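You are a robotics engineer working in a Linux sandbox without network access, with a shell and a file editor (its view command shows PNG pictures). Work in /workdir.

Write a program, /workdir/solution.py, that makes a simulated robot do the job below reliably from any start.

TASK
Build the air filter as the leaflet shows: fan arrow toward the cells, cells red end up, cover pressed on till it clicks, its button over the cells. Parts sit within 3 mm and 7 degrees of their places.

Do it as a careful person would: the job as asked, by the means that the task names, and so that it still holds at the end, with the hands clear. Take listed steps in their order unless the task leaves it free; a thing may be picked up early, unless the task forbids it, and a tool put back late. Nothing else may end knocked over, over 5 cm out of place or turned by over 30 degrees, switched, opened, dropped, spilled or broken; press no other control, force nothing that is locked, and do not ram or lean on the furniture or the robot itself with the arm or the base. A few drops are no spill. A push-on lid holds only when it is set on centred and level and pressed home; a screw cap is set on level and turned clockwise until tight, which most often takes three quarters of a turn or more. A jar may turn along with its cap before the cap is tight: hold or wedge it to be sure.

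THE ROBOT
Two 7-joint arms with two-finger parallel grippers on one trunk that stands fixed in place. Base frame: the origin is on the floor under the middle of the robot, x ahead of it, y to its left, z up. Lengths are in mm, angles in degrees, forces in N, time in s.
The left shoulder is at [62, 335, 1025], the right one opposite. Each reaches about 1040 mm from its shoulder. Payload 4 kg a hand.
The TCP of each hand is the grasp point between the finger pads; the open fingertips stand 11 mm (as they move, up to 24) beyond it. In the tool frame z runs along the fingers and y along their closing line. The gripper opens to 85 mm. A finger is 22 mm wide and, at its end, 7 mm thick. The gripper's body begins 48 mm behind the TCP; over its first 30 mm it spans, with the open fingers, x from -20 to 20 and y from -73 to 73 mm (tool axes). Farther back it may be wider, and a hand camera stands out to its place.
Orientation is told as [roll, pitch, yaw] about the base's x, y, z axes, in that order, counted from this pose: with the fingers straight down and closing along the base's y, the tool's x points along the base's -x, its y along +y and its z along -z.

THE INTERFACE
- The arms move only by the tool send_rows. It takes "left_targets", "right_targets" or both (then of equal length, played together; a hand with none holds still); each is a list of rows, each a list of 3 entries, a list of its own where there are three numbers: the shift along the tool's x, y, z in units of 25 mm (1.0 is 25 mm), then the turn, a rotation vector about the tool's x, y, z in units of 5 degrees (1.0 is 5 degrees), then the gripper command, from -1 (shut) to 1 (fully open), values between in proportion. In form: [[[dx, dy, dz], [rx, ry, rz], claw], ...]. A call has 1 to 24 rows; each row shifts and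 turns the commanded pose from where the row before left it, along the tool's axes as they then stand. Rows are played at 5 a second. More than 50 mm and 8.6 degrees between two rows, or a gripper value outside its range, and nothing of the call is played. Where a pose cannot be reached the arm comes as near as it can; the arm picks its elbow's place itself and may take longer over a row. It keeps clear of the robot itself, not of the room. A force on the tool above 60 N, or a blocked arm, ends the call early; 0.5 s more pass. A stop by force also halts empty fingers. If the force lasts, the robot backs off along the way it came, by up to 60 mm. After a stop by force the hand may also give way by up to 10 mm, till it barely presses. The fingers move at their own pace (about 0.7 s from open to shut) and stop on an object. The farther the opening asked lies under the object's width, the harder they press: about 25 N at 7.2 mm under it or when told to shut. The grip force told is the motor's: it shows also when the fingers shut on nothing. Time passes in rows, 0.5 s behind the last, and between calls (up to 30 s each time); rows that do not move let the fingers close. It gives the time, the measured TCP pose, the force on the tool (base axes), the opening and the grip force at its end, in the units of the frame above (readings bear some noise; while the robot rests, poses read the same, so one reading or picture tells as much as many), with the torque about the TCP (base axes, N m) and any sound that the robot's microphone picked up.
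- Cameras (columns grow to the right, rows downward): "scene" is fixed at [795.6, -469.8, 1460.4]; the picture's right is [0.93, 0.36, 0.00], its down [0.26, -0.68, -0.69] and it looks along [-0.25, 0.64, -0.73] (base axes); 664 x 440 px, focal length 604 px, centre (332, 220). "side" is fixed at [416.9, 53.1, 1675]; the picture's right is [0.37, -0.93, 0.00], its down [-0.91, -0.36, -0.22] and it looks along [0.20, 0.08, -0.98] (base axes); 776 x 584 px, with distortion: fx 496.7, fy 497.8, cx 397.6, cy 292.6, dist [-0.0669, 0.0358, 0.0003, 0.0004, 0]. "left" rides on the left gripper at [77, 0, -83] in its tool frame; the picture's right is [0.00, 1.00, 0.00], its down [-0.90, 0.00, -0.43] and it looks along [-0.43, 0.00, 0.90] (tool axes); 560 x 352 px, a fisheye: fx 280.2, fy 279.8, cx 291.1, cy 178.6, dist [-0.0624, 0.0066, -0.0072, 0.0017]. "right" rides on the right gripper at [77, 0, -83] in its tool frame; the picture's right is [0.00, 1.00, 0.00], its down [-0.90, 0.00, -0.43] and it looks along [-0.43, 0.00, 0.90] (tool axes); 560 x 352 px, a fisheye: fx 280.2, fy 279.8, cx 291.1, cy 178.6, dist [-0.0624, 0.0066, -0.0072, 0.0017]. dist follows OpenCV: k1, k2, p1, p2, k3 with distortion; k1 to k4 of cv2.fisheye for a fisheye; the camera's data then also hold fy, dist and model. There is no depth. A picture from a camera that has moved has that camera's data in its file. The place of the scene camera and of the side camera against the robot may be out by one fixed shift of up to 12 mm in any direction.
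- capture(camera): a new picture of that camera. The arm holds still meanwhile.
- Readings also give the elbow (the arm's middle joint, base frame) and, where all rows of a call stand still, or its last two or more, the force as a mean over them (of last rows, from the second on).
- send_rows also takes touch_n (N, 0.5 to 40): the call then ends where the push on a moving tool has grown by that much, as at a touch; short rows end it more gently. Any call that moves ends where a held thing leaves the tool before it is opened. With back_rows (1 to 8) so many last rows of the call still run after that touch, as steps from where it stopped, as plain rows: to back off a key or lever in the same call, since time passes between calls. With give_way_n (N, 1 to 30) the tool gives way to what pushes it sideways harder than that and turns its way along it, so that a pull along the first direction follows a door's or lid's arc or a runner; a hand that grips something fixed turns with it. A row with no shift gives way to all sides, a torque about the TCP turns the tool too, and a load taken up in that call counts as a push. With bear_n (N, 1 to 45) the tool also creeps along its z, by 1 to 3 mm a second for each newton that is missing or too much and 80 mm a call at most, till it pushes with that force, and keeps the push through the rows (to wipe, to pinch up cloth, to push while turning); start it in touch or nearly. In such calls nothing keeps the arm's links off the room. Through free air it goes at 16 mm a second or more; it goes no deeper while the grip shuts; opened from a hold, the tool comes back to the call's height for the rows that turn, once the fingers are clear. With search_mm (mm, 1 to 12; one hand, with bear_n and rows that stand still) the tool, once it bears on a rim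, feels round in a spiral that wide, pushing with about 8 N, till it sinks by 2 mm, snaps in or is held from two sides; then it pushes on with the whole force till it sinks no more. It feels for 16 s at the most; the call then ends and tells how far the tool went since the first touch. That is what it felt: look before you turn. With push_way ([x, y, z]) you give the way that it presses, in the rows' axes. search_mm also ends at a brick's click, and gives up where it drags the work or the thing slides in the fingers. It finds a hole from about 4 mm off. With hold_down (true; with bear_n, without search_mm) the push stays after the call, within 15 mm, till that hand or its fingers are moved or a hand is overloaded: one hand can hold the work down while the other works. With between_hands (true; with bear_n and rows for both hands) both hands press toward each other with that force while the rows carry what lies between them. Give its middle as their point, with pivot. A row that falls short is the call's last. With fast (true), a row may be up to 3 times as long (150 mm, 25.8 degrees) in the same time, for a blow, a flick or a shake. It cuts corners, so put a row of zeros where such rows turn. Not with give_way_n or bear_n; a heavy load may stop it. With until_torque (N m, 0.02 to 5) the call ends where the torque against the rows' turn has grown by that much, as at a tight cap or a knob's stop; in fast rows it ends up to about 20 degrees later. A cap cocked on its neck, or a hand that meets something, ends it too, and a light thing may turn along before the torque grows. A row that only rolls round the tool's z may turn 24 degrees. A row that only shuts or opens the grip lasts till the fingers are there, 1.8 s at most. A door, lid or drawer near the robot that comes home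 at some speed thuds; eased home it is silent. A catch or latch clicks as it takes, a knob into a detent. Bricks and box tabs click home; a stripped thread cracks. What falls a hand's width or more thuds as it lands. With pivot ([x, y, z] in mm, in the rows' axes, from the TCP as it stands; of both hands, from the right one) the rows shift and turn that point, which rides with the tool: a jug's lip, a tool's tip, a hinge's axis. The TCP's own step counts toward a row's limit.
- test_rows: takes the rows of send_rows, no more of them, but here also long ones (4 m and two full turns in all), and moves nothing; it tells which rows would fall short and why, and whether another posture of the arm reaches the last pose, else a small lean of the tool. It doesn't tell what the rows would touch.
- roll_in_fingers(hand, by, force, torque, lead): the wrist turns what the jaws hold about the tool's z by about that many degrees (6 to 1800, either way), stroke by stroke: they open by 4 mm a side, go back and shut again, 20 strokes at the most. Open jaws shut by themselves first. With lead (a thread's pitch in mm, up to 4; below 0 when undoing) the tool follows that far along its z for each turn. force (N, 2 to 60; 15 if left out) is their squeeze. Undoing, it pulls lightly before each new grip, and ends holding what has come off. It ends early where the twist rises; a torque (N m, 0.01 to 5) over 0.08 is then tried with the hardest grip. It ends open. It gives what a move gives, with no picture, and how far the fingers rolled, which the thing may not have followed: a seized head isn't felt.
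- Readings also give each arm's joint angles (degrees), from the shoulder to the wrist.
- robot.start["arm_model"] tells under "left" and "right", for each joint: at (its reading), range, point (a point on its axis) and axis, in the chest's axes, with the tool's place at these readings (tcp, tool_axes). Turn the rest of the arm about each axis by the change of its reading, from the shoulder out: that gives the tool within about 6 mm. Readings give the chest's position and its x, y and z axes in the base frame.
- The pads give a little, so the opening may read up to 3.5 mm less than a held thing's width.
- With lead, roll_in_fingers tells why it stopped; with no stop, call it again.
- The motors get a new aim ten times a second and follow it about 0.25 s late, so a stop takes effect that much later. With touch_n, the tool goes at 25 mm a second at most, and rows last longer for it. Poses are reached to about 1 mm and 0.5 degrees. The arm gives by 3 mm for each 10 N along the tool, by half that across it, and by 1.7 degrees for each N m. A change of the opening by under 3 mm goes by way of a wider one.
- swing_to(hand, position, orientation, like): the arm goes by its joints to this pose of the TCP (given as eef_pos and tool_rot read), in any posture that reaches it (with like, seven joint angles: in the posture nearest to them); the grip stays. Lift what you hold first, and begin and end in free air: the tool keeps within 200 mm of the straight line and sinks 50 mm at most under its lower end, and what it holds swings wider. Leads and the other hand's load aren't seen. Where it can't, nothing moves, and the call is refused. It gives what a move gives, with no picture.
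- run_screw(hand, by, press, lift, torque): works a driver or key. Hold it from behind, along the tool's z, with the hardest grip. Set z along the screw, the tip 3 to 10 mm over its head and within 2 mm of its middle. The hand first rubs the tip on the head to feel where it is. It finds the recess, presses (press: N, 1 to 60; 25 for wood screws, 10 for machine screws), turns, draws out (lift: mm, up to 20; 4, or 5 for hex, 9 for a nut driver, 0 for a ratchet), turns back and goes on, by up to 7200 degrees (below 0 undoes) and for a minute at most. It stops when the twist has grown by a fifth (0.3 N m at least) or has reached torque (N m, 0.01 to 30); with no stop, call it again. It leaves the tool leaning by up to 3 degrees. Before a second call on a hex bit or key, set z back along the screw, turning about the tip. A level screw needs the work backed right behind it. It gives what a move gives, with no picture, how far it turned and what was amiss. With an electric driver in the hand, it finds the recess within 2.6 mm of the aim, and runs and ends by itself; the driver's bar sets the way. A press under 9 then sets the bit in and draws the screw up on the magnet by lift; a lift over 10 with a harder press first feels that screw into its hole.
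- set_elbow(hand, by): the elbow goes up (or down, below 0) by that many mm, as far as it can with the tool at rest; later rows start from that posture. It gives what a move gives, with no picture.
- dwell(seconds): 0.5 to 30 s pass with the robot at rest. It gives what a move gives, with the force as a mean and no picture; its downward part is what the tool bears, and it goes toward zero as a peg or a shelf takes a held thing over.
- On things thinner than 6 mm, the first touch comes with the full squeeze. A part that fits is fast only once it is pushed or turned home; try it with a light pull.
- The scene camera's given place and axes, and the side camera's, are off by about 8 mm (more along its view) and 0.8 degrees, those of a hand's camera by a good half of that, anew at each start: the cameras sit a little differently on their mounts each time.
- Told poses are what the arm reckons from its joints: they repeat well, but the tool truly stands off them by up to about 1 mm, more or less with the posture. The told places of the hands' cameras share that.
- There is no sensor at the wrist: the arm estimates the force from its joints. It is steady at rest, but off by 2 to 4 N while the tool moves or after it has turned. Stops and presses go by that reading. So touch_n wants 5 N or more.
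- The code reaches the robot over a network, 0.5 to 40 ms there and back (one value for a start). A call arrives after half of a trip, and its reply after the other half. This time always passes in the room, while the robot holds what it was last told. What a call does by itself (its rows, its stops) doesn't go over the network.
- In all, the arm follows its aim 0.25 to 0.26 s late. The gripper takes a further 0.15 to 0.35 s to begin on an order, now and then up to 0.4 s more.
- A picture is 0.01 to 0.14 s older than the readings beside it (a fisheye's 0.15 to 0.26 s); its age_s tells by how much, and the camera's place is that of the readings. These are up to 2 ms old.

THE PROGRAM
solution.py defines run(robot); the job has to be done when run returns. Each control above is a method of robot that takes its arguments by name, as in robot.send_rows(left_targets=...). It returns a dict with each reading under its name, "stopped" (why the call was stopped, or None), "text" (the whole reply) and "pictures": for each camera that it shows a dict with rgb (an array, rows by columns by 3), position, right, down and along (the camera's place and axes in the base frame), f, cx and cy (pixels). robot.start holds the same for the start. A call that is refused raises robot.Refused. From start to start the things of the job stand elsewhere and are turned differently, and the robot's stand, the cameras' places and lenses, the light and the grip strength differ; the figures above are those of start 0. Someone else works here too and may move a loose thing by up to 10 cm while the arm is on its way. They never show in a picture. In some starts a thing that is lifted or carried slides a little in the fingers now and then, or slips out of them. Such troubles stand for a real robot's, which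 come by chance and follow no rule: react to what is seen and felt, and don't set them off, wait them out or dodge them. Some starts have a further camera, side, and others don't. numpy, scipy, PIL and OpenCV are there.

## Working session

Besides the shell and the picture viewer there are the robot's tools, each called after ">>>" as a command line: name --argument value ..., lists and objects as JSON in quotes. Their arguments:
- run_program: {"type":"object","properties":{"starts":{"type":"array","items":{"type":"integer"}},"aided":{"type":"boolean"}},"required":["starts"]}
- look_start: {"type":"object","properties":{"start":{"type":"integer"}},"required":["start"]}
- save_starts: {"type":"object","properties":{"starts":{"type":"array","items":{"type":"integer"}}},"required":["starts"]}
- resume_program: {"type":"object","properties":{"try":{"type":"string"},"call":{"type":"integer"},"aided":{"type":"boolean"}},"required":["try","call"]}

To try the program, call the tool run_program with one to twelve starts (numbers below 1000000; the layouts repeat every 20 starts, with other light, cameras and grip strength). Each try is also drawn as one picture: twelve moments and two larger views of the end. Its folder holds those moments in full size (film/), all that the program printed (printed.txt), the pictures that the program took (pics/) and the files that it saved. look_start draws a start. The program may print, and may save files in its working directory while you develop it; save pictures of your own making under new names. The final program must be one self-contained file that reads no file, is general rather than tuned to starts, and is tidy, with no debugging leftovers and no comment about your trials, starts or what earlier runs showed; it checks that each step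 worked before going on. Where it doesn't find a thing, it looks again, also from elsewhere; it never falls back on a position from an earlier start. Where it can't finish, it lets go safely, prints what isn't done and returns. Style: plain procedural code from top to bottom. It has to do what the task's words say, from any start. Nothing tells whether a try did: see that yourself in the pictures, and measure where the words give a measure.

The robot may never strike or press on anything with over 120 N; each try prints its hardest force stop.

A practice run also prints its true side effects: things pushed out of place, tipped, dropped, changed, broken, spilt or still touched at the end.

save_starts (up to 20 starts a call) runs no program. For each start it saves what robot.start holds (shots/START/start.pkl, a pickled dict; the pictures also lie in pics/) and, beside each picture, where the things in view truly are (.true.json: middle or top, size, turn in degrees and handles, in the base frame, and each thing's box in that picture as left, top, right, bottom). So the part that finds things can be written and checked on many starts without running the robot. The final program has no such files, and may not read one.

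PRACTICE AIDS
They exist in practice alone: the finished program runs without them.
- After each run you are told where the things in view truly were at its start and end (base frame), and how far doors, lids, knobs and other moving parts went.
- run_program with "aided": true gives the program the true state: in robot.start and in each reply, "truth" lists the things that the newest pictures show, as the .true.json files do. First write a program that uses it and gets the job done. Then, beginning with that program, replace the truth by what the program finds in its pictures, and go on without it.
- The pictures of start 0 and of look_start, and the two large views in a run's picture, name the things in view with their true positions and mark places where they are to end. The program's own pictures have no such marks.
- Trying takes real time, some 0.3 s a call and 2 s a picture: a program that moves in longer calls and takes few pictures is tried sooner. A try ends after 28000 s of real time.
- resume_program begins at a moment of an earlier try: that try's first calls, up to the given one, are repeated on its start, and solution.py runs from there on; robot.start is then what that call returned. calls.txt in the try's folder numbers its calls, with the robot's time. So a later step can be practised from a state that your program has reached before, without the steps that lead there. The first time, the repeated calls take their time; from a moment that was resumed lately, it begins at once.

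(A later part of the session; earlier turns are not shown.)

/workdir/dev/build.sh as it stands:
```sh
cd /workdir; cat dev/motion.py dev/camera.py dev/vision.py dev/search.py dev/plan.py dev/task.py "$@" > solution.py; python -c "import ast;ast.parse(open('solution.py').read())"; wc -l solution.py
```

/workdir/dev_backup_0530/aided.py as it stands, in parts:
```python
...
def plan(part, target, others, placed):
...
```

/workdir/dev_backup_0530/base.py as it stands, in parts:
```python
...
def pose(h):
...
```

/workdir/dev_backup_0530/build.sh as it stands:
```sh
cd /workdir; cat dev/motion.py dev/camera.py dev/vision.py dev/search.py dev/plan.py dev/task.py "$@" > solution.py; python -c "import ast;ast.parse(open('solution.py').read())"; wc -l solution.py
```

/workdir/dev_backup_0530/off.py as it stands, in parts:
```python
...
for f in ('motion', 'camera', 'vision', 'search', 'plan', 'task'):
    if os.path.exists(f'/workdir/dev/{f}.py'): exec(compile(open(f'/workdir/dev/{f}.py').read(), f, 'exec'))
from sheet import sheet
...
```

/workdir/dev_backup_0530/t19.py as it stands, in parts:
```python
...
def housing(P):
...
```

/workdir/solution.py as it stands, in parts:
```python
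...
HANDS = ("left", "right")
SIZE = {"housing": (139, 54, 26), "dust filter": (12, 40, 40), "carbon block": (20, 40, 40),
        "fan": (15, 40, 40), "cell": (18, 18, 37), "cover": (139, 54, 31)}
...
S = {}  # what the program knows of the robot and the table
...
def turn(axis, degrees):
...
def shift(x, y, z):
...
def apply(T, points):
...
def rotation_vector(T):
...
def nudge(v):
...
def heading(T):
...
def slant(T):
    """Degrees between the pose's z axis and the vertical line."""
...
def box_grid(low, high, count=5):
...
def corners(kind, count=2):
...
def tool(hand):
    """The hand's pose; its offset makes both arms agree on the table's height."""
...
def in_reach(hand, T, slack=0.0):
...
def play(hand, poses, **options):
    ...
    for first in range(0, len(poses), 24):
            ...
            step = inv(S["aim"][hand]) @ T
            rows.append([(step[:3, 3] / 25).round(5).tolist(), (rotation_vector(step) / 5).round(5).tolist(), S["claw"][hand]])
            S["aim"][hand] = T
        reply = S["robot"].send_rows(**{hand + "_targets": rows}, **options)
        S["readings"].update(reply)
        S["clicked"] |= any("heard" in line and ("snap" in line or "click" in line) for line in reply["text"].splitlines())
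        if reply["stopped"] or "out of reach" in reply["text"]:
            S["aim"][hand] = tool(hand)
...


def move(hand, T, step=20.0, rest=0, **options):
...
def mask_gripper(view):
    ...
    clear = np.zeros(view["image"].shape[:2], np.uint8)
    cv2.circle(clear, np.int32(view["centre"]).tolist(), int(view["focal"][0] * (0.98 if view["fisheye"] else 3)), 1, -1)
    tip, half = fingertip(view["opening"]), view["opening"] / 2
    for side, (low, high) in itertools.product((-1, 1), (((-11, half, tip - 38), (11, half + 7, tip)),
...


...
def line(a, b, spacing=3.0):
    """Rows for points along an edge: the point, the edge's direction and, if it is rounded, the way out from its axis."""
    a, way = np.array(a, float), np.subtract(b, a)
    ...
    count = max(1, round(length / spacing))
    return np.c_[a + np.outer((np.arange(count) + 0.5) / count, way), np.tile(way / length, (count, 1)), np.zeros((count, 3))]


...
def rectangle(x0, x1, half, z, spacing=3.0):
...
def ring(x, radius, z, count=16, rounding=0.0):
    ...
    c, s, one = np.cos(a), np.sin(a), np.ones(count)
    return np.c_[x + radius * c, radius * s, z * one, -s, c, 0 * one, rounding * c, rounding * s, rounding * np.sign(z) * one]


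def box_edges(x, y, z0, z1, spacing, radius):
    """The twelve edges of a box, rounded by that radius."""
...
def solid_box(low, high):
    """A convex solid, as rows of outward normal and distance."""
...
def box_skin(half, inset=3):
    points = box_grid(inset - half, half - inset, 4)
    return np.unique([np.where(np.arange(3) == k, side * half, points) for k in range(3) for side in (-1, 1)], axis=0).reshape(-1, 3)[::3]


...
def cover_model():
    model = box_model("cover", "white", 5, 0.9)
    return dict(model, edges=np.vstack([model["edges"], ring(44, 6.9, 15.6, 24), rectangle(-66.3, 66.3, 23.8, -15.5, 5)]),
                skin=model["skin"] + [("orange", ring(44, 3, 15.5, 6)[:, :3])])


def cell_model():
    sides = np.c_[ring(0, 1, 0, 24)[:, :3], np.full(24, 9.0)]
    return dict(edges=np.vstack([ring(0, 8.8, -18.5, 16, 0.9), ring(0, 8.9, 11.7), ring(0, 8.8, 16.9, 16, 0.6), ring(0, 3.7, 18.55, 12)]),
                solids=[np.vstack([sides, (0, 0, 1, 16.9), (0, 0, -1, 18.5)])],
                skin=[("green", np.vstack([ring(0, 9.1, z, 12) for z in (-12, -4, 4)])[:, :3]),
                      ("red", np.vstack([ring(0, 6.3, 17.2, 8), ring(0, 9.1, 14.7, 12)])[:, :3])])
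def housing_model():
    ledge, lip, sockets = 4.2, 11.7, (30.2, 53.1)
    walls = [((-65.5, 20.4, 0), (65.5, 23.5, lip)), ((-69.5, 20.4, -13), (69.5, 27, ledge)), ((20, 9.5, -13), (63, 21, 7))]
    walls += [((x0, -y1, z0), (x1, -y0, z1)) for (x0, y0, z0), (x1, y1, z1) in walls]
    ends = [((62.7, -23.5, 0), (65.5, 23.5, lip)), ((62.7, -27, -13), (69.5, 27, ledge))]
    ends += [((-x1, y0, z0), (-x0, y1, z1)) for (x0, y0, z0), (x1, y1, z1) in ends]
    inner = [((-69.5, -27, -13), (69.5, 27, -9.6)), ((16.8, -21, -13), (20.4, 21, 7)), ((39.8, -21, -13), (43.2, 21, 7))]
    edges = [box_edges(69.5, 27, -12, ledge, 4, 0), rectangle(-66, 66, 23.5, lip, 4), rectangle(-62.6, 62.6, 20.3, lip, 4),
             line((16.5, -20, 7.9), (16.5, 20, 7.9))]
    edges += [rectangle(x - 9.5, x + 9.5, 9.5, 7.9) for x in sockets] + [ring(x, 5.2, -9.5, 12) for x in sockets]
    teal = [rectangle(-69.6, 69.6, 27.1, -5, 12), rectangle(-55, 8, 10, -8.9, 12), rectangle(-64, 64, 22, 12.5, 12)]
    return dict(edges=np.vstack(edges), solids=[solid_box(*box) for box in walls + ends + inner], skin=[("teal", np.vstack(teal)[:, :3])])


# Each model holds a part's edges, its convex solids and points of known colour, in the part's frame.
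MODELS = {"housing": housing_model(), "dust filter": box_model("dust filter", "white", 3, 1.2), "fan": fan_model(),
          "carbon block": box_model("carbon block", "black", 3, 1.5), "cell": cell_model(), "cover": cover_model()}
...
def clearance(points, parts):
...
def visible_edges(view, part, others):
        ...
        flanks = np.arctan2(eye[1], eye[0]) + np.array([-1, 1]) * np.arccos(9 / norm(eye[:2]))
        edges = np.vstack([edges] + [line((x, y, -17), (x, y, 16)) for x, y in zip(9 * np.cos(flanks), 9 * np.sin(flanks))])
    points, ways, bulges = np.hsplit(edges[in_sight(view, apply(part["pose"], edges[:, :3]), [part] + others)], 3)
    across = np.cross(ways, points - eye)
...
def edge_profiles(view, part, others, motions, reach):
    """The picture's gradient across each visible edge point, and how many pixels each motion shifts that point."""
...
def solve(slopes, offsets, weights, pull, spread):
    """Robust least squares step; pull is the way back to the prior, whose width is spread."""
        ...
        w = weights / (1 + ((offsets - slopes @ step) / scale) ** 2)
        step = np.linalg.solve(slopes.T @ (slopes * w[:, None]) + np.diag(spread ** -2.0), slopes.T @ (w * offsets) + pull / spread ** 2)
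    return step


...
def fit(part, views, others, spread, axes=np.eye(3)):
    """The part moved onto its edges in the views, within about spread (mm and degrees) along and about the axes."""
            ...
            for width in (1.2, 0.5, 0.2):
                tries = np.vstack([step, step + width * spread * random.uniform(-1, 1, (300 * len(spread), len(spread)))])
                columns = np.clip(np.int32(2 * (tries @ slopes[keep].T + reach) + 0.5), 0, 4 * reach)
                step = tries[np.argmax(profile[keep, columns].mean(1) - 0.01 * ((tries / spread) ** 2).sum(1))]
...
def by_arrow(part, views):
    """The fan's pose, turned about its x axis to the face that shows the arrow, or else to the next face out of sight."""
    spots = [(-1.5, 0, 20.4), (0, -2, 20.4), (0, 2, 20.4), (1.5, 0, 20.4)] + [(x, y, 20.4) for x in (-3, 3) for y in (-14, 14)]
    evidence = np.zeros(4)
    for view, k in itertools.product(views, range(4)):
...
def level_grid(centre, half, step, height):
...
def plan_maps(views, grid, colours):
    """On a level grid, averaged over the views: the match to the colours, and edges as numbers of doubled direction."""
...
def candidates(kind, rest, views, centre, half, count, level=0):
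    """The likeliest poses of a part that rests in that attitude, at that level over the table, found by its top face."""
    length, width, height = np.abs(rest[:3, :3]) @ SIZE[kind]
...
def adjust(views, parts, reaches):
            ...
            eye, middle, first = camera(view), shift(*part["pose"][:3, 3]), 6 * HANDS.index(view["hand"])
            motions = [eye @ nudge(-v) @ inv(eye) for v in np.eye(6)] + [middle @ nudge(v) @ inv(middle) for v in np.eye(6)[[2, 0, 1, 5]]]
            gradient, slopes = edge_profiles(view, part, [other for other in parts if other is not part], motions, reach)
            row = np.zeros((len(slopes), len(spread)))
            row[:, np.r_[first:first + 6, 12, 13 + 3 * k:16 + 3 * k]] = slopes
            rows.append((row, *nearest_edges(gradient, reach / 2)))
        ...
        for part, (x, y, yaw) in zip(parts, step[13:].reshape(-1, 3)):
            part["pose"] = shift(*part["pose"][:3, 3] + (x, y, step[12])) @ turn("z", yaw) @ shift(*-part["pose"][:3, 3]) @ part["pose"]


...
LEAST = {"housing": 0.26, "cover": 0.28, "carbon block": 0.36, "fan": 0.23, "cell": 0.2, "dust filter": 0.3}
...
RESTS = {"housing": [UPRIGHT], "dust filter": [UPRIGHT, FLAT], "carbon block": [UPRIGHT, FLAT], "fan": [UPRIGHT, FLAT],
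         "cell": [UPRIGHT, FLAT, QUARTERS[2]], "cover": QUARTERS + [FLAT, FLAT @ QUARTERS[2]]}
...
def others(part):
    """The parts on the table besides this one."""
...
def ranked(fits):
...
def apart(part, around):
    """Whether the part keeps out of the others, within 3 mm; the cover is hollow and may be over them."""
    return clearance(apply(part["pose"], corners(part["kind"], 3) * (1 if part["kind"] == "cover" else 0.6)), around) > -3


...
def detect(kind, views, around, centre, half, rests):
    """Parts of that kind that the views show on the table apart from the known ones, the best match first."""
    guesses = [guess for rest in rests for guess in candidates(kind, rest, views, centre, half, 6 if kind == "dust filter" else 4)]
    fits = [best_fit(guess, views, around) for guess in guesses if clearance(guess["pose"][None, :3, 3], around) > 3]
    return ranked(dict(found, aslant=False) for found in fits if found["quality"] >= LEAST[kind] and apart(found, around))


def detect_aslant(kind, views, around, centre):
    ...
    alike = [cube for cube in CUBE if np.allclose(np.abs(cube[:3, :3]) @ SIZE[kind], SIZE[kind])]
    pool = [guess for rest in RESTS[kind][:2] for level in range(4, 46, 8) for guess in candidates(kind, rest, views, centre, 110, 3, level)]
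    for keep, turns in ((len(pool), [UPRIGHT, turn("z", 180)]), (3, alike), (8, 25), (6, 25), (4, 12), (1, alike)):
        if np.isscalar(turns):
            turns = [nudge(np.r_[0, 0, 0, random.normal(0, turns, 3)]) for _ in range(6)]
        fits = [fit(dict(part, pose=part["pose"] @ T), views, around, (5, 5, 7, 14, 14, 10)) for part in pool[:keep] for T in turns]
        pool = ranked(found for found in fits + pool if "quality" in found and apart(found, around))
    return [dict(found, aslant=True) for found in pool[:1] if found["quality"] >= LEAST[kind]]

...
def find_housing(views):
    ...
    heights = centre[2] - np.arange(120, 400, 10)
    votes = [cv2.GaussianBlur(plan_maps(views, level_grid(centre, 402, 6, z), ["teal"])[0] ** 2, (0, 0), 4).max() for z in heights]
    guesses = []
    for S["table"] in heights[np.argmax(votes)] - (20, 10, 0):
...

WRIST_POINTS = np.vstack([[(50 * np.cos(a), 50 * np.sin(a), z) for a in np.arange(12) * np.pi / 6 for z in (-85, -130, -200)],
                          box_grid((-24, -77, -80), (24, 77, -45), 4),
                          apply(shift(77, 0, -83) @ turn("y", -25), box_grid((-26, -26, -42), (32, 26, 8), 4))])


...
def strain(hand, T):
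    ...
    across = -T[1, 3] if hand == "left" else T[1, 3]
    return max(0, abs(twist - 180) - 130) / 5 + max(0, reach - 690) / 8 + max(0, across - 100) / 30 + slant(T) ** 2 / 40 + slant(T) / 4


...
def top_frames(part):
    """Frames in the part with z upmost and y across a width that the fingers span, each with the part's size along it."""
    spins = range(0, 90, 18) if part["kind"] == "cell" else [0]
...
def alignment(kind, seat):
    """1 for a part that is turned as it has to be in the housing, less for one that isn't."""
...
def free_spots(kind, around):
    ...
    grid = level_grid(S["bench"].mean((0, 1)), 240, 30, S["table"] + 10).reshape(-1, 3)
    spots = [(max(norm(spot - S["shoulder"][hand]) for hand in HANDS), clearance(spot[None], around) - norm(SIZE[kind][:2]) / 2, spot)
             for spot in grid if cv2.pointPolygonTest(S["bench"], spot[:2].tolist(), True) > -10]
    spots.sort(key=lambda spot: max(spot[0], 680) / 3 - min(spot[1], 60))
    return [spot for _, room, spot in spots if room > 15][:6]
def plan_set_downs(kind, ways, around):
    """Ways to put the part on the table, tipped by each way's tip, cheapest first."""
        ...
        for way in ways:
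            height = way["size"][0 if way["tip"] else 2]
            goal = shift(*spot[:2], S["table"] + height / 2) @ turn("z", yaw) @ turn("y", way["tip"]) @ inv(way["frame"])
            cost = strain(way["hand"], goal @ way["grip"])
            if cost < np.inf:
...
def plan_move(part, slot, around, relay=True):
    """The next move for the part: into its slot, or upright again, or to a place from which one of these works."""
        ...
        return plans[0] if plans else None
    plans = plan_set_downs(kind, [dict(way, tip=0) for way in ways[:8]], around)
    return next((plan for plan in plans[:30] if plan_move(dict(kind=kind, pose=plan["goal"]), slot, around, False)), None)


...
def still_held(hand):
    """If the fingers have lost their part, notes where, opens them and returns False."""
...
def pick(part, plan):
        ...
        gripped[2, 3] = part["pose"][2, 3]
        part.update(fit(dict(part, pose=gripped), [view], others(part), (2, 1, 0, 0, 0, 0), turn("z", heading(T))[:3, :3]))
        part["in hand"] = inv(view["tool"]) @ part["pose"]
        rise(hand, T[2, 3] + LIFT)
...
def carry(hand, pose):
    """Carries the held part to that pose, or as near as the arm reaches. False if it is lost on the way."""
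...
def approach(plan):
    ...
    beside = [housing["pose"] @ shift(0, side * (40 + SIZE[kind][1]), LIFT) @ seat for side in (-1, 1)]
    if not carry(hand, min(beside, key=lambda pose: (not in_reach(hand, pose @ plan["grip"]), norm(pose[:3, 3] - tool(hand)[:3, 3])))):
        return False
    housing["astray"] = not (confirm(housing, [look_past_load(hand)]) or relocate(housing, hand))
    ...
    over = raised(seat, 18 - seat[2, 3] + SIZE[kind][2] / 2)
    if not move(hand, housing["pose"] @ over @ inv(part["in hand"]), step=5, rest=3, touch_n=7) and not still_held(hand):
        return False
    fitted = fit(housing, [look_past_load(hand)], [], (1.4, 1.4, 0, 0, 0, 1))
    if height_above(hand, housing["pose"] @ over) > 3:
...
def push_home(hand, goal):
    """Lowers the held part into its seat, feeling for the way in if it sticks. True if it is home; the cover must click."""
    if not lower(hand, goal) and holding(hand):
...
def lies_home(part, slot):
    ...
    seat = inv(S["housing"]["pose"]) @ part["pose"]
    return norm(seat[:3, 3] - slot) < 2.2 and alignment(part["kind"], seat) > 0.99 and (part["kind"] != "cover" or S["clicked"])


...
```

```bash
cd /workdir && sh dev/build.sh && cp solution.py /tmp/before_wrap.py && python - <<'EOF'
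def sub(f, old, new):
    path=f'dev/{f}.py'
    s=open(path).read()
    assert s.count(old)==1,(path,old,s.count(old))
    open(path,'w').write(s.replace(old,new))
sub('motion','''            rows.append([(step[:3, 3] / 25).round(5).tolist(), (rotation_vector(step) / 5).round(5).tolist(), S["claw"][hand]])
''','''            way, spin = step[:3, 3] / 25, rotation_vector(step) / 5
            rows.append([way.round(5).tolist(), spin.round(5).tolist(), S["claw"][hand]])
''')
sub('motion','''        S["clicked"] |= any("heard" in line and ("snap" in line or "click" in line) for line in reply["text"].splitlines())
''','''        sounds = " ".join(text for text in reply["text"].splitlines() if "heard" in text)
        S["clicked"] |= "snap" in sounds or "click" in sounds
''')
sub('camera','''    cv2.circle(clear, np.int32(view["centre"]).tolist(), int(view["focal"][0] * (0.98 if view["fisheye"] else 3)), 1, -1)
''','''    rim = view["focal"][0] * (0.98 if view["fisheye"] else 3)
    cv2.circle(clear, np.int32(view["centre"]).tolist(), int(rim), 1, -1)
''')
sub('vision','''"""Rows for points along an edge: the point, the edge's direction and, if it is rounded, the way out from its axis."""''',
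 '''"""Rows for points along an edge: the point, the edge's direction and, if it is rounded, the way it bulges."""''')
sub('vision','''    return np.c_[a + np.outer((np.arange(count) + 0.5) / count, way), np.tile(way / length, (count, 1)), np.zeros((count, 3))]
''','''    points = a + np.outer((np.arange(count) + 0.5) / count, way)
    return np.c_[points, np.tile(way / length, (count, 1)), np.zeros((count, 3))]
''')
sub('vision','''    return np.c_[x + radius * c, radius * s, z * one, -s, c, 0 * one, rounding * c, rounding * s, rounding * np.sign(z) * one]
''','''    return np.c_[x + radius * c, radius * s, z * one, -s, c, 0 * one, rounding * np.c_[c, s, np.sign(z) * one]]
''')
sub('vision','''    return np.unique([np.where(np.arange(3) == k, side * half, points) for k in range(3) for side in (-1, 1)], axis=0).reshape(-1, 3)[::3]
''','''    faces = [np.where(np.arange(3) == k, side * half, points) for k in range(3) for side in (-1, 1)]
    return np.unique(faces, axis=0).reshape(-1, 3)[::3]
''')
sub('vision','''    return dict(model, edges=np.vstack([model["edges"], ring(44, 6.9, 15.6, 24), rectangle(-66.3, 66.3, 23.8, -15.5, 5)]),
''','''    button, mouth = ring(44, 6.9, 15.6, 24), rectangle(-66.3, 66.3, 23.8, -15.5, 5)
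    return dict(model, edges=np.vstack([model["edges"], button, mouth]),
''')
sub('vision','''    return dict(edges=np.vstack([ring(0, 8.8, -18.5, 16, 0.9), ring(0, 8.9, 11.7), ring(0, 8.8, 16.9, 16, 0.6), ring(0, 3.7, 18.55, 12)]),
                solids=[np.vstack([sides, (0, 0, 1, 16.9), (0, 0, -1, 18.5)])],
''','''    rings = [ring(0, 8.8, -18.5, 16, 0.9), ring(0, 8.9, 11.7), ring(0, 8.8, 16.9, 16, 0.6), ring(0, 3.7, 18.55, 12)]
    return dict(edges=np.vstack(rings), solids=[np.vstack([sides, (0, 0, 1, 16.9), (0, 0, -1, 18.5)])],
''')
sub('vision','''    walls = [((-65.5, 20.4, 0), (65.5, 23.5, lip)), ((-69.5, 20.4, -13), (69.5, 27, ledge)), ((20, 9.5, -13), (63, 21, 7))]
''','''    walls = [((-65.5, 20.4, 0), (65.5, 23.5, lip)), ((-69.5, 20.4, -13), (69.5, 27, ledge)),
             ((20, 9.5, -13), (63, 21, 7))]
''')
sub('vision','''    inner = [((-69.5, -27, -13), (69.5, 27, -9.6)), ((16.8, -21, -13), (20.4, 21, 7)), ((39.8, -21, -13), (43.2, 21, 7))]
    edges = [box_edges(69.5, 27, -12, ledge, 4, 0), rectangle(-66, 66, 23.5, lip, 4), rectangle(-62.6, 62.6, 20.3, lip, 4),
             line((16.5, -20, 7.9), (16.5, 20, 7.9))]
''','''    inner = [((-69.5, -27, -13), (69.5, 27, -9.6)), ((16.8, -21, -13), (20.4, 21, 7)),
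             ((39.8, -21, -13), (43.2, 21, 7))]
    edges = [box_edges(69.5, 27, -12, ledge, 4, 0), rectangle(-66, 66, 23.5, lip, 4),
             rectangle(-62.6, 62.6, 20.3, lip, 4), line((16.5, -20, 7.9), (16.5, 20, 7.9))]
''')
sub('vision','''    return dict(edges=np.vstack(edges), solids=[solid_box(*box) for box in walls + ends + inner], skin=[("teal", np.vstack(teal)[:, :3])])
''','''    return dict(edges=np.vstack(edges), solids=[solid_box(*box) for box in walls + ends + inner],
                skin=[("teal", np.vstack(teal)[:, :3])])
''')
sub('vision','''        edges = np.vstack([edges] + [line((x, y, -17), (x, y, 16)) for x, y in zip(9 * np.cos(flanks), 9 * np.sin(flanks))])
''','''        outline = [line((x, y, -17), (x, y, 16)) for x, y in zip(9 * np.cos(flanks), 9 * np.sin(flanks))]
        edges = np.vstack([edges] + outline)
''')
sub('vision','''        step = np.linalg.solve(slopes.T @ (slopes * w[:, None]) + np.diag(spread ** -2.0), slopes.T @ (w * offsets) + pull / spread ** 2)
''','''        step = np.linalg.solve(slopes.T @ (slopes * w[:, None]) + np.diag(spread ** -2.0),
                               slopes.T @ (w * offsets) + pull / spread ** 2)
''')
sub('vision','''                tries = np.vstack([step, step + width * spread * random.uniform(-1, 1, (300 * len(spread), len(spread)))])
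''','''                scatter = random.uniform(-1, 1, (300 * len(spread), len(spread)))
                tries = np.vstack([step, step + width * spread * scatter])
''')
sub('vision','''"""The fan's pose, turned about its x axis to the face that shows the arrow, or else to the next face out of sight."""
    spots = [(-1.5, 0, 20.4), (0, -2, 20.4), (0, 2, 20.4), (1.5, 0, 20.4)] + [(x, y, 20.4) for x in (-3, 3) for y in (-14, 14)]
''','''"""The fan's pose, turned about its x axis to the face that shows the arrow, or else to a face out of sight."""
    spots = [(-1.5, 0, 20.4), (0, -2, 20.4), (0, 2, 20.4), (1.5, 0, 20.4)]
    spots += [(x, y, 20.4) for x in (-3, 3) for y in (-14, 14)]
''')
sub('vision','''"""The likeliest poses of a part that rests in that attitude, at that level over the table, found by its top face."""''',
'''"""The likeliest poses of a part that rests in that attitude, at that level over the table, by its top face."""''')
sub('vision','''            motions = [eye @ nudge(-v) @ inv(eye) for v in np.eye(6)] + [middle @ nudge(v) @ inv(middle) for v in np.eye(6)[[2, 0, 1, 5]]]
            gradient, slopes = edge_profiles(view, part, [other for other in parts if other is not part], motions, reach)
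''','''            motions = [eye @ nudge(-v) @ inv(eye) for v in np.eye(6)]
            motions += [middle @ nudge(v) @ inv(middle) for v in np.eye(6)[[2, 0, 1, 5]]]
            gradient, slopes = edge_profiles(view, part, parts[:k] + parts[k + 1:], motions, reach)
''')
sub('vision','''            part["pose"] = shift(*part["pose"][:3, 3] + (x, y, step[12])) @ turn("z", yaw) @ shift(*-part["pose"][:3, 3]) @ part["pose"]
''','''            middle = shift(*part["pose"][:3, 3])
            part["pose"] = shift(x, y, step[12]) @ middle @ turn("z", yaw) @ inv(middle) @ part["pose"]
''')
sub('search','''    return clearance(apply(part["pose"], corners(part["kind"], 3) * (1 if part["kind"] == "cover" else 0.6)), around) > -3
''','''    points = corners(part["kind"], 3) * (1 if part["kind"] == "cover" else 0.6)
    return clearance(apply(part["pose"], points), around) > -3
''')
sub('search','''    guesses = [guess for rest in rests for guess in candidates(kind, rest, views, centre, half, 6 if kind == "dust filter" else 4)]
''','''    count = 6 if kind == "dust filter" else 4
    guesses = [guess for rest in rests for guess in candidates(kind, rest, views, centre, half, count)]
''')
sub('search','''    return ranked(dict(found, aslant=False) for found in fits if found["quality"] >= LEAST[kind] and apart(found, around))
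''','''    return ranked(dict(found, aslant=False) for found in fits
                  if found["quality"] >= LEAST[kind] and apart(found, around))
''')
sub('search','''    pool = [guess for rest in RESTS[kind][:2] for level in range(4, 46, 8) for guess in candidates(kind, rest, views, centre, 110, 3, level)]
''','''    pool = [guess for rest in RESTS[kind][:2] for level in range(4, 46, 8)
            for guess in candidates(kind, rest, views, centre, 110, 3, level)]
''')
sub('search','''        fits = [fit(dict(part, pose=part["pose"] @ T), views, around, (5, 5, 7, 14, 14, 10)) for part in pool[:keep] for T in turns]
''','''        fits = [fit(dict(part, pose=part["pose"] @ T), views, around, (5, 5, 7, 14, 14, 10))
                for part in pool[:keep] for T in turns]
''')
sub('search','''    votes = [cv2.GaussianBlur(plan_maps(views, level_grid(centre, 402, 6, z), ["teal"])[0] ** 2, (0, 0), 4).max() for z in heights]
''','''    paints = [plan_maps(views, level_grid(centre, 402, 6, z), ["teal"])[0] for z in heights]
    votes = [cv2.GaussianBlur(paint ** 2, (0, 0), 4).max() for paint in paints]
''')
sub('plan','''WRIST_POINTS = np.vstack([[(50 * np.cos(a), 50 * np.sin(a), z) for a in np.arange(12) * np.pi / 6 for z in (-85, -130, -200)],
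                          box_grid((-24, -77, -80), (24, 77, -45), 4),
                          apply(shift(77, 0, -83) @ turn("y", -25), box_grid((-26, -26, -42), (32, 26, 8), 4))])
''','''WRIST_POINTS = np.vstack([ring(0, 50, z, 12)[:, :3] for z in (-85, -130, -200)]
                         + [box_grid((-24, -77, -80), (24, 77, -45), 4),
                            apply(shift(77, 0, -83) @ turn("y", -25), box_grid((-26, -26, -42), (32, 26, 8), 4))])
''')
sub('plan','''    return max(0, abs(twist - 180) - 130) / 5 + max(0, reach - 690) / 8 + max(0, across - 100) / 30 + slant(T) ** 2 / 40 + slant(T) / 4
''','''    stretch = max(0, abs(twist - 180) - 130) / 5 + max(0, reach - 690) / 8 + max(0, across - 100) / 30
    return stretch + slant(T) ** 2 / 40 + slant(T) / 4
''')
sub('plan','''"""Frames in the part with z upmost and y across a width that the fingers span, each with the part's size along it."""''',
'''"""Frames in the part with z upmost and y across a width that the fingers span, with the part's size in each."""''')
sub('plan','''    spots = [(max(norm(spot - S["shoulder"][hand]) for hand in HANDS), clearance(spot[None], around) - norm(SIZE[kind][:2]) / 2, spot)
''','''    spots = [(max(norm(spot - S["shoulder"][hand]) for hand in HANDS),
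              clearance(spot[None], around) - norm(SIZE[kind][:2]) / 2, spot)
''')
sub('plan','''            height = way["size"][0 if way["tip"] else 2]
            goal = shift(*spot[:2], S["table"] + height / 2) @ turn("z", yaw) @ turn("y", way["tip"]) @ inv(way["frame"])
''','''            place = shift(*spot[:2], S["table"] + way["size"][0 if way["tip"] else 2] / 2)
            goal = place @ turn("z", yaw) @ turn("y", way["tip"]) @ inv(way["frame"])
''')
sub('plan','''    plans = plan_set_downs(kind, [dict(way, tip=0) for way in ways[:8]], around)
    return next((plan for plan in plans[:30] if plan_move(dict(kind=kind, pose=plan["goal"]), slot, around, False)), None)
''','''    for plan in plan_set_downs(kind, [dict(way, tip=0) for way in ways[:8]], around)[:30]:
        if plan_move(dict(kind=kind, pose=plan["goal"]), slot, around, relay=False):
            return plan
    return None
''')
sub('task','''        part.update(fit(dict(part, pose=gripped), [view], others(part), (2, 1, 0, 0, 0, 0), turn("z", heading(T))[:3, :3]))
''','''        axes = turn("z", heading(T))[:3, :3]
        part.update(fit(dict(part, pose=gripped), [view], others(part), (2, 1, 0, 0, 0, 0), axes))
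''')
sub('task','''    if not carry(hand, min(beside, key=lambda pose: (not in_reach(hand, pose @ plan["grip"]), norm(pose[:3, 3] - tool(hand)[:3, 3])))):
''','''    beside.sort(key=lambda pose: (not in_reach(hand, pose @ plan["grip"]), norm(pose[:3, 3] - tool(hand)[:3, 3])))
    if not carry(hand, beside[0]):
''')
sub('task','''    if not move(hand, housing["pose"] @ over @ inv(part["in hand"]), step=5, rest=3, touch_n=7) and not still_held(hand):
        return False
''','''    arrived = move(hand, housing["pose"] @ over @ inv(part["in hand"]), step=5, rest=3, touch_n=7)
    if not (arrived or still_held(hand)):
        return False
''')
sub('task','''"""Lowers the held part into its seat, feeling for the way in if it sticks. True if it is home; the cover must click."""''',
'''"""Lowers the held part into its seat, feeling for the way in if it sticks. True if it is home (a cover clicks)."""''')
sub('task','''    return norm(seat[:3, 3] - slot) < 2.2 and alignment(part["kind"], seat) > 0.99 and (part["kind"] != "cover" or S["clicked"])
''','''    fast = part["kind"] != "cover" or S["clicked"]
    return fast and norm(seat[:3, 3] - slot) < 2.2 and alignment(part["kind"], seat) > 0.99
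''')
EOF
sh dev/build.sh; awk 'length>120{print FNR": "length": "$0}' solution.py
python - <<'EOF'
import ast, importlib.util, numpy as np, collections
def load(p):
    spec=importlib.util.spec_from_file_location('m',p); m=importlib.util.module_from_spec(spec); spec.loader.exec_module(m); return m
a,b=load('/tmp/before_wrap.py'),load('/workdir/solution.py')
for k in a.MODELS:
    A,B=a.MODELS[k],b.MODELS[k]
    assert np.allclose(A['edges'],B['edges'])
    assert all(np.allclose(x,y) for x,y in zip(A['solids'],B['solids']))
    assert all(x[0]==y[0] and np.allclose(x[1],y[1]) for x,y in zip(A['skin'],B['skin']))
key=lambda P: sorted(map(tuple,np.round(P,6)+0.0))
assert key(a.WRIST_POINTS)==key(b.WRIST_POINTS)
src=open('/workdir/solution.py').read(); tree=ast.parse(src)
loads=collections.Counter(n.id for n in ast.walk(tree) if isinstance(n,ast.Name) and isinstance(n.ctx,ast.Load))
for n in tree.body:
    names=[n.name] if isinstance(n,ast.FunctionDef) else [t.id for x in getattr(n,'targets',[]) for t in ast.walk(x) if isinstance(t,ast.Name)]
    for nm in names:
        if not loads[nm]: print('unused top',nm)
    if isinstance(n,ast.FunctionDef):
        l={x.id for x in ast.walk(n) if isinstance(x,ast.Name) and isinstance(x.ctx,ast.Load)}
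        st={x.id for x in ast.walk(n) if isinstance(x,ast.Name) and isinstance(x.ctx,ast.Store)}|{x.arg for x in ast.walk(n) if isinstance(x,ast.arg)}
        if st-l-{'_'}: print('unused local',n.name,st-l)
        import builtins
        und=l-st-set(dir(b))-set(dir(builtins))
        if und: print('undefined',n.name,und)
print('ok')
EOF
```

```text
1261 solution.py
1290 solution.py
unused top run
undefined run {'refusal'}
ok
```

>>> run_program --starts '[100,101,102,103,104,105,106,107,108,109]'

```text
start 100: the program ran to its end; ended at 439 s after 220 calls; force stops 0; side effects: none; picture: runs/018_start100/film.png
truly, at the start (base frame, mm): filter housing middle [629.0, -50.0, 743.0], turned 87.0 degrees; dust filter middle [495.0, 34.0, 750.0], turned -68.0 degrees; carbon block middle [471.0, 149.0, 750.0], turned 122.0 degrees; carbon block middle [740.0, 211.0, 750.0], turned 177.0 degrees; filter fan middle [670.0, 233.0, 750.0], turned 97.0 degrees; battery cell middle [609.0, 80.0, 748.0], turned 91.0 degrees; battery cell middle [750.0, -74.0, 748.0], turned -125.0 degrees; filter cover middle [781.0, 93.0, 745.0], turned -133.0 degrees; air filter leaflet middle [854.0, 303.0, 863.0], turned -45.0 degrees; yellow cloth middle [846.0, -246.0, 747.0], its own corners [[797.0, -245.0, 731.0], [872.0, -301.0, 731.0], [927.0, -258.0, 731.0], [819.0, -123.0, 731.0]], 27% lying open
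truly, at the end (base frame, mm): filter housing middle [629.0, -49.0, 743.0], turned 87.0 degrees; dust filter middle [626.0, -106.0, 754.0], turned 87.0 degrees; carbon block middle [627.0, -86.0, 754.0], turned -94.0 degrees; carbon block middle [629.0, -61.0, 754.0], turned 87.0 degrees; filter fan middle [630.0, -40.0, 754.0], turned 87.0 degrees; battery cell middle [631.0, -19.0, 752.0], turned 92.0 degrees; battery cell middle [632.0, 3.0, 752.0], turned -66.0 degrees; filter cover middle [629.0, -49.0, 764.0], turned 87.0 degrees
The air filter is built.

start 101: the program ran to its end; ended at 418 s after 198 calls; force stops 0; side effects: none; picture: runs/018_start101/film.png
truly, at the start (base frame, mm): filter housing middle [525.0, 183.0, 743.0], turned 114.0 degrees; dust filter middle [578.0, -112.0, 750.0], turned 170.0 degrees; carbon block middle [710.0, 121.0, 750.0], turned -124.0 degrees; carbon block middle [382.0, 144.0, 750.0], turned -125.0 degrees; filter fan middle [749.0, -66.0, 750.0], turned 57.0 degrees; battery cell middle [562.0, 39.0, 748.0], turned -12.0 degrees; battery cell middle [681.0, -131.0, 748.0], turned -119.0 degrees; filter cover middle [440.0, 23.0, 745.0], turned 132.0 degrees; air filter leaflet middle [820.0, 282.0, 863.0], turned -36.0 degrees; yellow cloth middle [811.0, -281.0, 747.0], its own corners [[762.0, -280.0, 731.0], [836.0, -336.0, 731.0], [891.0, -294.0, 731.0], [784.0, -158.0, 731.0]], 27% lying open
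truly, at the end (base frame, mm): filter housing middle [526.0, 184.0, 743.0], turned 113.0 degrees; dust filter middle [549.0, 132.0, 754.0], turned 113.0 degrees; carbon block middle [541.0, 150.0, 754.0], turned 113.0 degrees; carbon block middle [531.0, 172.0, 754.0], turned -67.0 degrees; filter fan middle [523.0, 192.0, 754.0], turned 113.0 degrees; battery cell middle [514.0, 212.0, 752.0], turned -112.0 degrees; battery cell middle [505.0, 233.0, 752.0], turned 127.0 degrees; filter cover middle [526.0, 184.0, 764.0], turned 113.0 degrees
The air filter is built.

start 102: the program ran to its end; ended at 438 s after 221 calls; force stops 0; side effects: none; picture: runs/018_start102/film.png
truly, at the start (base frame, mm): filter housing middle [623.0, -60.0, 743.0], turned 141.0 degrees; dust filter middle [385.0, -33.0, 750.0], turned -127.0 degrees; carbon block middle [671.0, 7.0, 750.0], turned -169.0 degrees; carbon block middle [612.0, 181.0, 750.0], turned 143.0 degrees; filter fan middle [432.0, 47.0, 750.0], turned -43.0 degrees; battery cell middle [544.0, -99.0, 748.0], turned 8.0 degrees; battery cell middle [677.0, -183.0, 748.0], turned -40.0 degrees; filter cover middle [563.0, 74.0, 745.0], turned 31.0 degrees; air filter leaflet middle [791.0, 251.0, 863.0], turned -47.0 degrees; yellow cloth middle [775.0, -317.0, 747.0], its own corners [[727.0, -315.0, 731.0], [801.0, -371.0, 731.0], [856.0, -329.0, 731.0], [749.0, -194.0, 731.0]], 27% lying open
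truly, at the end (base frame, mm): filter housing middle [622.0, -59.0, 743.0], turned 141.0 degrees; dust filter middle [666.0, -94.0, 754.0], turned 141.0 degrees; carbon block middle [651.0, -82.0, 754.0], turned 142.0 degrees; carbon block middle [632.0, -67.0, 754.0], turned 141.0 degrees; filter fan middle [616.0, -54.0, 754.0], turned 141.0 degrees; battery cell middle [598.0, -40.0, 752.0], turned 95.0 degrees; battery cell middle [581.0, -26.0, 752.0], turned -33.0 degrees; filter cover middle [622.0, -59.0, 764.0], turned 141.0 degrees
The air filter is built.

start 103: the program ran to its end; ended at 431 s after 216 calls; force stops 0; side effects: none; picture: runs/018_start103/film.png
truly, at the start (base frame, mm): filter housing middle [656.0, 140.0, 743.0], turned 26.0 degrees; dust filter middle [622.0, 244.0, 750.0], turned 169.0 degrees; carbon block middle [494.0, 26.0, 750.0], turned -94.0 degrees; carbon block middle [644.0, -22.0, 750.0], turned 17.0 degrees; filter fan middle [681.0, 36.0, 750.0], turned -167.0 degrees; battery cell middle [518.0, 81.0, 748.0], turned -179.0 degrees; battery cell middle [647.0, -178.0, 748.0], turned 44.0 degrees; filter cover middle [437.0, 121.0, 745.0], turned -135.0 degrees; air filter leaflet middle [936.0, 285.0, 863.0], turned -43.0 degrees
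truly, at the end (base frame, mm): filter housing middle [655.0, 135.0, 743.0], turned 24.0 degrees; dust filter middle [604.0, 112.0, 754.0], turned -156.0 degrees; carbon block middle [622.0, 120.0, 754.0], turned -157.0 degrees; carbon block middle [643.0, 130.0, 754.0], turned 24.0 degrees; filter fan middle [663.0, 139.0, 754.0], turned 25.0 degrees; battery cell middle [683.0, 147.0, 752.0], turned -112.0 degrees; battery cell middle [704.0, 156.0, 752.0], turned 112.0 degrees; filter cover middle [655.0, 135.0, 764.0], turned 24.0 degrees
The air filter is built.

start 104: the program ran to its end; ended at 493 s after 243 calls; force stops 0; side effects: none; picture: runs/018_start104/film.png
truly, at the start (base frame, mm): filter housing middle [613.0, 65.0, 743.0], turned 34.0 degrees; dust filter middle [363.0, 55.0, 750.0], turned 43.0 degrees; carbon block middle [540.0, -85.0, 750.0], turned -10.0 degrees; carbon block middle [453.0, -46.0, 750.0], turned -52.0 degrees; filter fan middle [642.0, 208.0, 750.0], turned 65.0 degrees; battery cell middle [616.0, -170.0, 748.0], turned 20.0 degrees; battery cell middle [747.0, -183.0, 748.0], turned -138.0 degrees; filter cover middle [466.0, 173.0, 745.0], turned 55.0 degrees; air filter leaflet middle [789.0, 271.0, 863.0], turned -46.0 degrees; yellow cloth middle [811.0, -281.0, 747.0], its own corners [[762.0, -280.0, 731.0], [836.0, -336.0, 731.0], [891.0, -294.0, 731.0], [784.0, -158.0, 731.0]], 27% lying open
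truly, at the end (base frame, mm): filter housing middle [613.0, 64.0, 743.0], turned 34.0 degrees; dust filter middle [567.0, 33.0, 754.0], turned -146.0 degrees; carbon block middle [583.0, 44.0, 754.0], turned -146.0 degrees; carbon block middle [603.0, 57.0, 754.0], turned -146.0 degrees; filter fan middle [620.0, 69.0, 754.0], turned 34.0 degrees; battery cell middle [637.0, 81.0, 752.0], turned 133.0 degrees; battery cell middle [657.0, 94.0, 752.0], turned -177.0 degrees; filter cover middle [613.0, 64.0, 764.0], turned 34.0 degrees
The air filter is built.

start 105: the program ran to its end; ended at 465 s after 241 calls; force stops 0; side effects: none; picture: runs/018_start105/film.png
truly, at the start (base frame, mm): filter housing middle [635.0, 33.0, 743.0], turned 136.0 degrees; dust filter middle [610.0, -53.0, 750.0], turned 137.0 degrees; carbon block middle [631.0, 159.0, 750.0], turned 36.0 degrees; carbon block middle [519.0, -69.0, 750.0], turned 91.0 degrees; filter fan middle [501.0, -155.0, 750.0], turned 170.0 degrees; battery cell middle [520.0, 36.0, 748.0], turned -73.0 degrees; battery cell middle [556.0, -141.0, 748.0], turned 156.0 degrees; filter cover middle [511.0, 153.0, 745.0], turned -130.0 degrees; yellow cloth middle [775.0, -317.0, 747.0], its own corners [[727.0, -315.0, 731.0], [801.0, -371.0, 731.0], [856.0, -329.0, 731.0], [749.0, -194.0, 731.0]], 27% lying open; air filter leaflet middle [779.0, 264.0, 863.0], turned -53.0 degrees
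truly, at the end (base frame, mm): filter housing middle [635.0, 35.0, 743.0], turned 137.0 degrees; dust filter middle [676.0, -3.0, 754.0], turned -43.0 degrees; carbon block middle [644.0, 26.0, 754.0], turned 136.0 degrees; carbon block middle [662.0, 10.0, 754.0], turned 137.0 degrees; filter fan middle [629.0, 41.0, 754.0], turned 137.0 degrees; battery cell middle [596.0, 72.0, 752.0], turned -166.0 degrees; battery cell middle [613.0, 55.0, 752.0], turned -153.0 degrees; filter cover middle [635.0, 35.0, 764.0], turned 137.0 degrees
The air filter is built.

start 106: the program ran to its end; ended at 416 s after 205 calls; force stops 0; side effects: none; picture: runs/018_start106/film.png
truly, at the start (base frame, mm): filter housing middle [655.0, -34.0, 743.0], turned -143.0 degrees; dust filter middle [416.0, -89.0, 750.0], turned -167.0 degrees; carbon block middle [665.0, 160.0, 750.0], turned -11.0 degrees; carbon block middle [618.0, 73.0, 750.0], turned 146.0 degrees; filter fan middle [588.0, 9.0, 750.0], turned -32.0 degrees; battery cell middle [478.0, -79.0, 748.0], turned -121.0 degrees; battery cell middle [629.0, -228.0, 748.0], turned 40.0 degrees; filter cover middle [483.0, 131.0, 745.0], turned 98.0 degrees; yellow cloth middle [775.0, -317.0, 747.0], its own corners [[727.0, -315.0, 731.0], [801.0, -371.0, 731.0], [856.0, -329.0, 731.0], [749.0, -194.0, 731.0]], 27% lying open
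truly, at the end (base frame, mm): filter housing middle [655.0, -34.0, 743.0], turned -142.0 degrees; dust filter middle [699.0, 0.0, 754.0], turned -143.0 degrees; carbon block middle [665.0, -26.0, 754.0], turned 38.0 degrees; carbon block middle [684.0, -12.0, 754.0], turned 37.0 degrees; filter fan middle [648.0, -39.0, 754.0], turned -142.0 degrees; battery cell middle [613.0, -66.0, 752.0], turned -132.0 degrees; battery cell middle [630.0, -52.0, 752.0], turned 141.0 degrees; filter cover middle [655.0, -34.0, 764.0], turned -142.0 degrees
The air filter is built.

start 107: the program ran to its end; ended at 492 s after 238 calls; force stops 0; side effects: none; picture: runs/018_start107/film.png
truly, at the start (base frame, mm): filter housing middle [541.0, -80.0, 743.0], turned -118.0 degrees; dust filter middle [520.0, 144.0, 750.0], turned -130.0 degrees; carbon block middle [619.0, 152.0, 750.0], turned -147.0 degrees; carbon block middle [674.0, -165.0, 750.0], turned 95.0 degrees; filter fan middle [656.0, 96.0, 750.0], turned -15.0 degrees; battery cell middle [612.0, -132.0, 748.0], turned 104.0 degrees; battery cell middle [725.0, -314.0, 748.0], turned 66.0 degrees; filter cover middle [722.0, -8.0, 745.0], turned 177.0 degrees; air filter leaflet middle [824.0, 227.0, 863.0], turned -50.0 degrees; yellow cloth middle [811.0, -352.0, 747.0], its own corners [[762.0, -351.0, 731.0], [836.0, -407.0, 731.0], [891.0, -364.0, 731.0], [784.0, -229.0, 731.0]], 27% lying open
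truly, at the end (base frame, mm): filter housing middle [541.0, -80.0, 743.0], turned -118.0 degrees; dust filter middle [567.0, -31.0, 754.0], turned -118.0 degrees; carbon block middle [547.0, -69.0, 754.0], turned 62.0 degrees; carbon block middle [558.0, -48.0, 754.0], turned 61.0 degrees; filter fan middle [537.0, -88.0, 754.0], turned -118.0 degrees; battery cell middle [516.0, -127.0, 752.0], turned -170.0 degrees; battery cell middle [527.0, -108.0, 752.0], turned 179.0 degrees; filter cover middle [689.0, -24.0, 745.0], turned 177.0 degrees
Not fitted: cover

start 108: the program ran to its end; ended at 433 s after 210 calls; force stops 0; side effects: none; picture: runs/018_start108/film.png
truly, at the start (base frame, mm): filter housing middle [683.0, 53.0, 743.0], turned 38.0 degrees; dust filter middle [399.0, 22.0, 750.0], turned 155.0 degrees; carbon block middle [346.0, 73.0, 750.0], turned -158.0 degrees; carbon block middle [588.0, -7.0, 750.0], turned 44.0 degrees; filter fan middle [591.0, 132.0, 750.0], turned -165.0 degrees; battery cell middle [538.0, 32.0, 748.0], turned -112.0 degrees; battery cell middle [687.0, -46.0, 748.0], turned 17.0 degrees; filter cover middle [482.0, 126.0, 745.0], turned 51.0 degrees; air filter leaflet middle [822.0, 290.0, 863.0], turned -51.0 degrees
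truly, at the end (base frame, mm): filter housing middle [685.0, 56.0, 743.0], turned 38.0 degrees; dust filter middle [640.0, 21.0, 754.0], turned 38.0 degrees; carbon block middle [656.0, 33.0, 754.0], turned 38.0 degrees; carbon block middle [676.0, 48.0, 754.0], turned -142.0 degrees; filter fan middle [692.0, 61.0, 754.0], turned 38.0 degrees; battery cell middle [710.0, 74.0, 752.0], turned 117.0 degrees; battery cell middle [727.0, 87.0, 752.0], turned 94.0 degrees; filter cover middle [685.0, 56.0, 764.0], turned 38.0 degrees
The air filter is built.

start 109: the program ran to its end; ended at 400 s after 195 calls; force stops 0; side effects: none; picture: runs/018_start109/film.png
truly, at the start (base frame, mm): filter housing middle [559.0, -95.0, 743.0], turned 73.0 degrees; dust filter middle [652.0, 127.0, 750.0], turned -87.0 degrees; carbon block middle [419.0, 31.0, 750.0], turned -44.0 degrees; carbon block middle [420.0, 165.0, 750.0], turned 141.0 degrees; filter fan middle [617.0, -186.0, 750.0], turned -129.0 degrees; battery cell middle [508.0, 0.0, 748.0], turned -7.0 degrees; battery cell middle [731.0, -204.0, 748.0], turned -175.0 degrees; filter cover middle [608.0, 69.0, 745.0], turned -52.0 degrees; air filter leaflet middle [785.0, 257.0, 863.0], turned -57.0 degrees; yellow cloth middle [811.0, -281.0, 747.0], its own corners [[762.0, -280.0, 731.0], [836.0, -336.0, 731.0], [891.0, -294.0, 731.0], [784.0, -158.0, 731.0]], 27% lying open
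truly, at the end (base frame, mm): filter housing middle [559.0, -95.0, 743.0], turned 73.0 degrees; dust filter middle [542.0, -149.0, 754.0], turned 73.0 degrees; carbon block middle [548.0, -130.0, 754.0], turned 73.0 degrees; carbon block middle [556.0, -107.0, 754.0], turned 73.0 degrees; filter fan middle [562.0, -87.0, 754.0], turned 73.0 degrees; battery cell middle [576.0, -44.0, 752.0], turned -90.0 degrees; battery cell middle [568.0, -67.0, 752.0], turned -75.0 degrees; filter cover middle [559.0, -95.0, 764.0], turned 72.0 degrees
The air filter is built.
```

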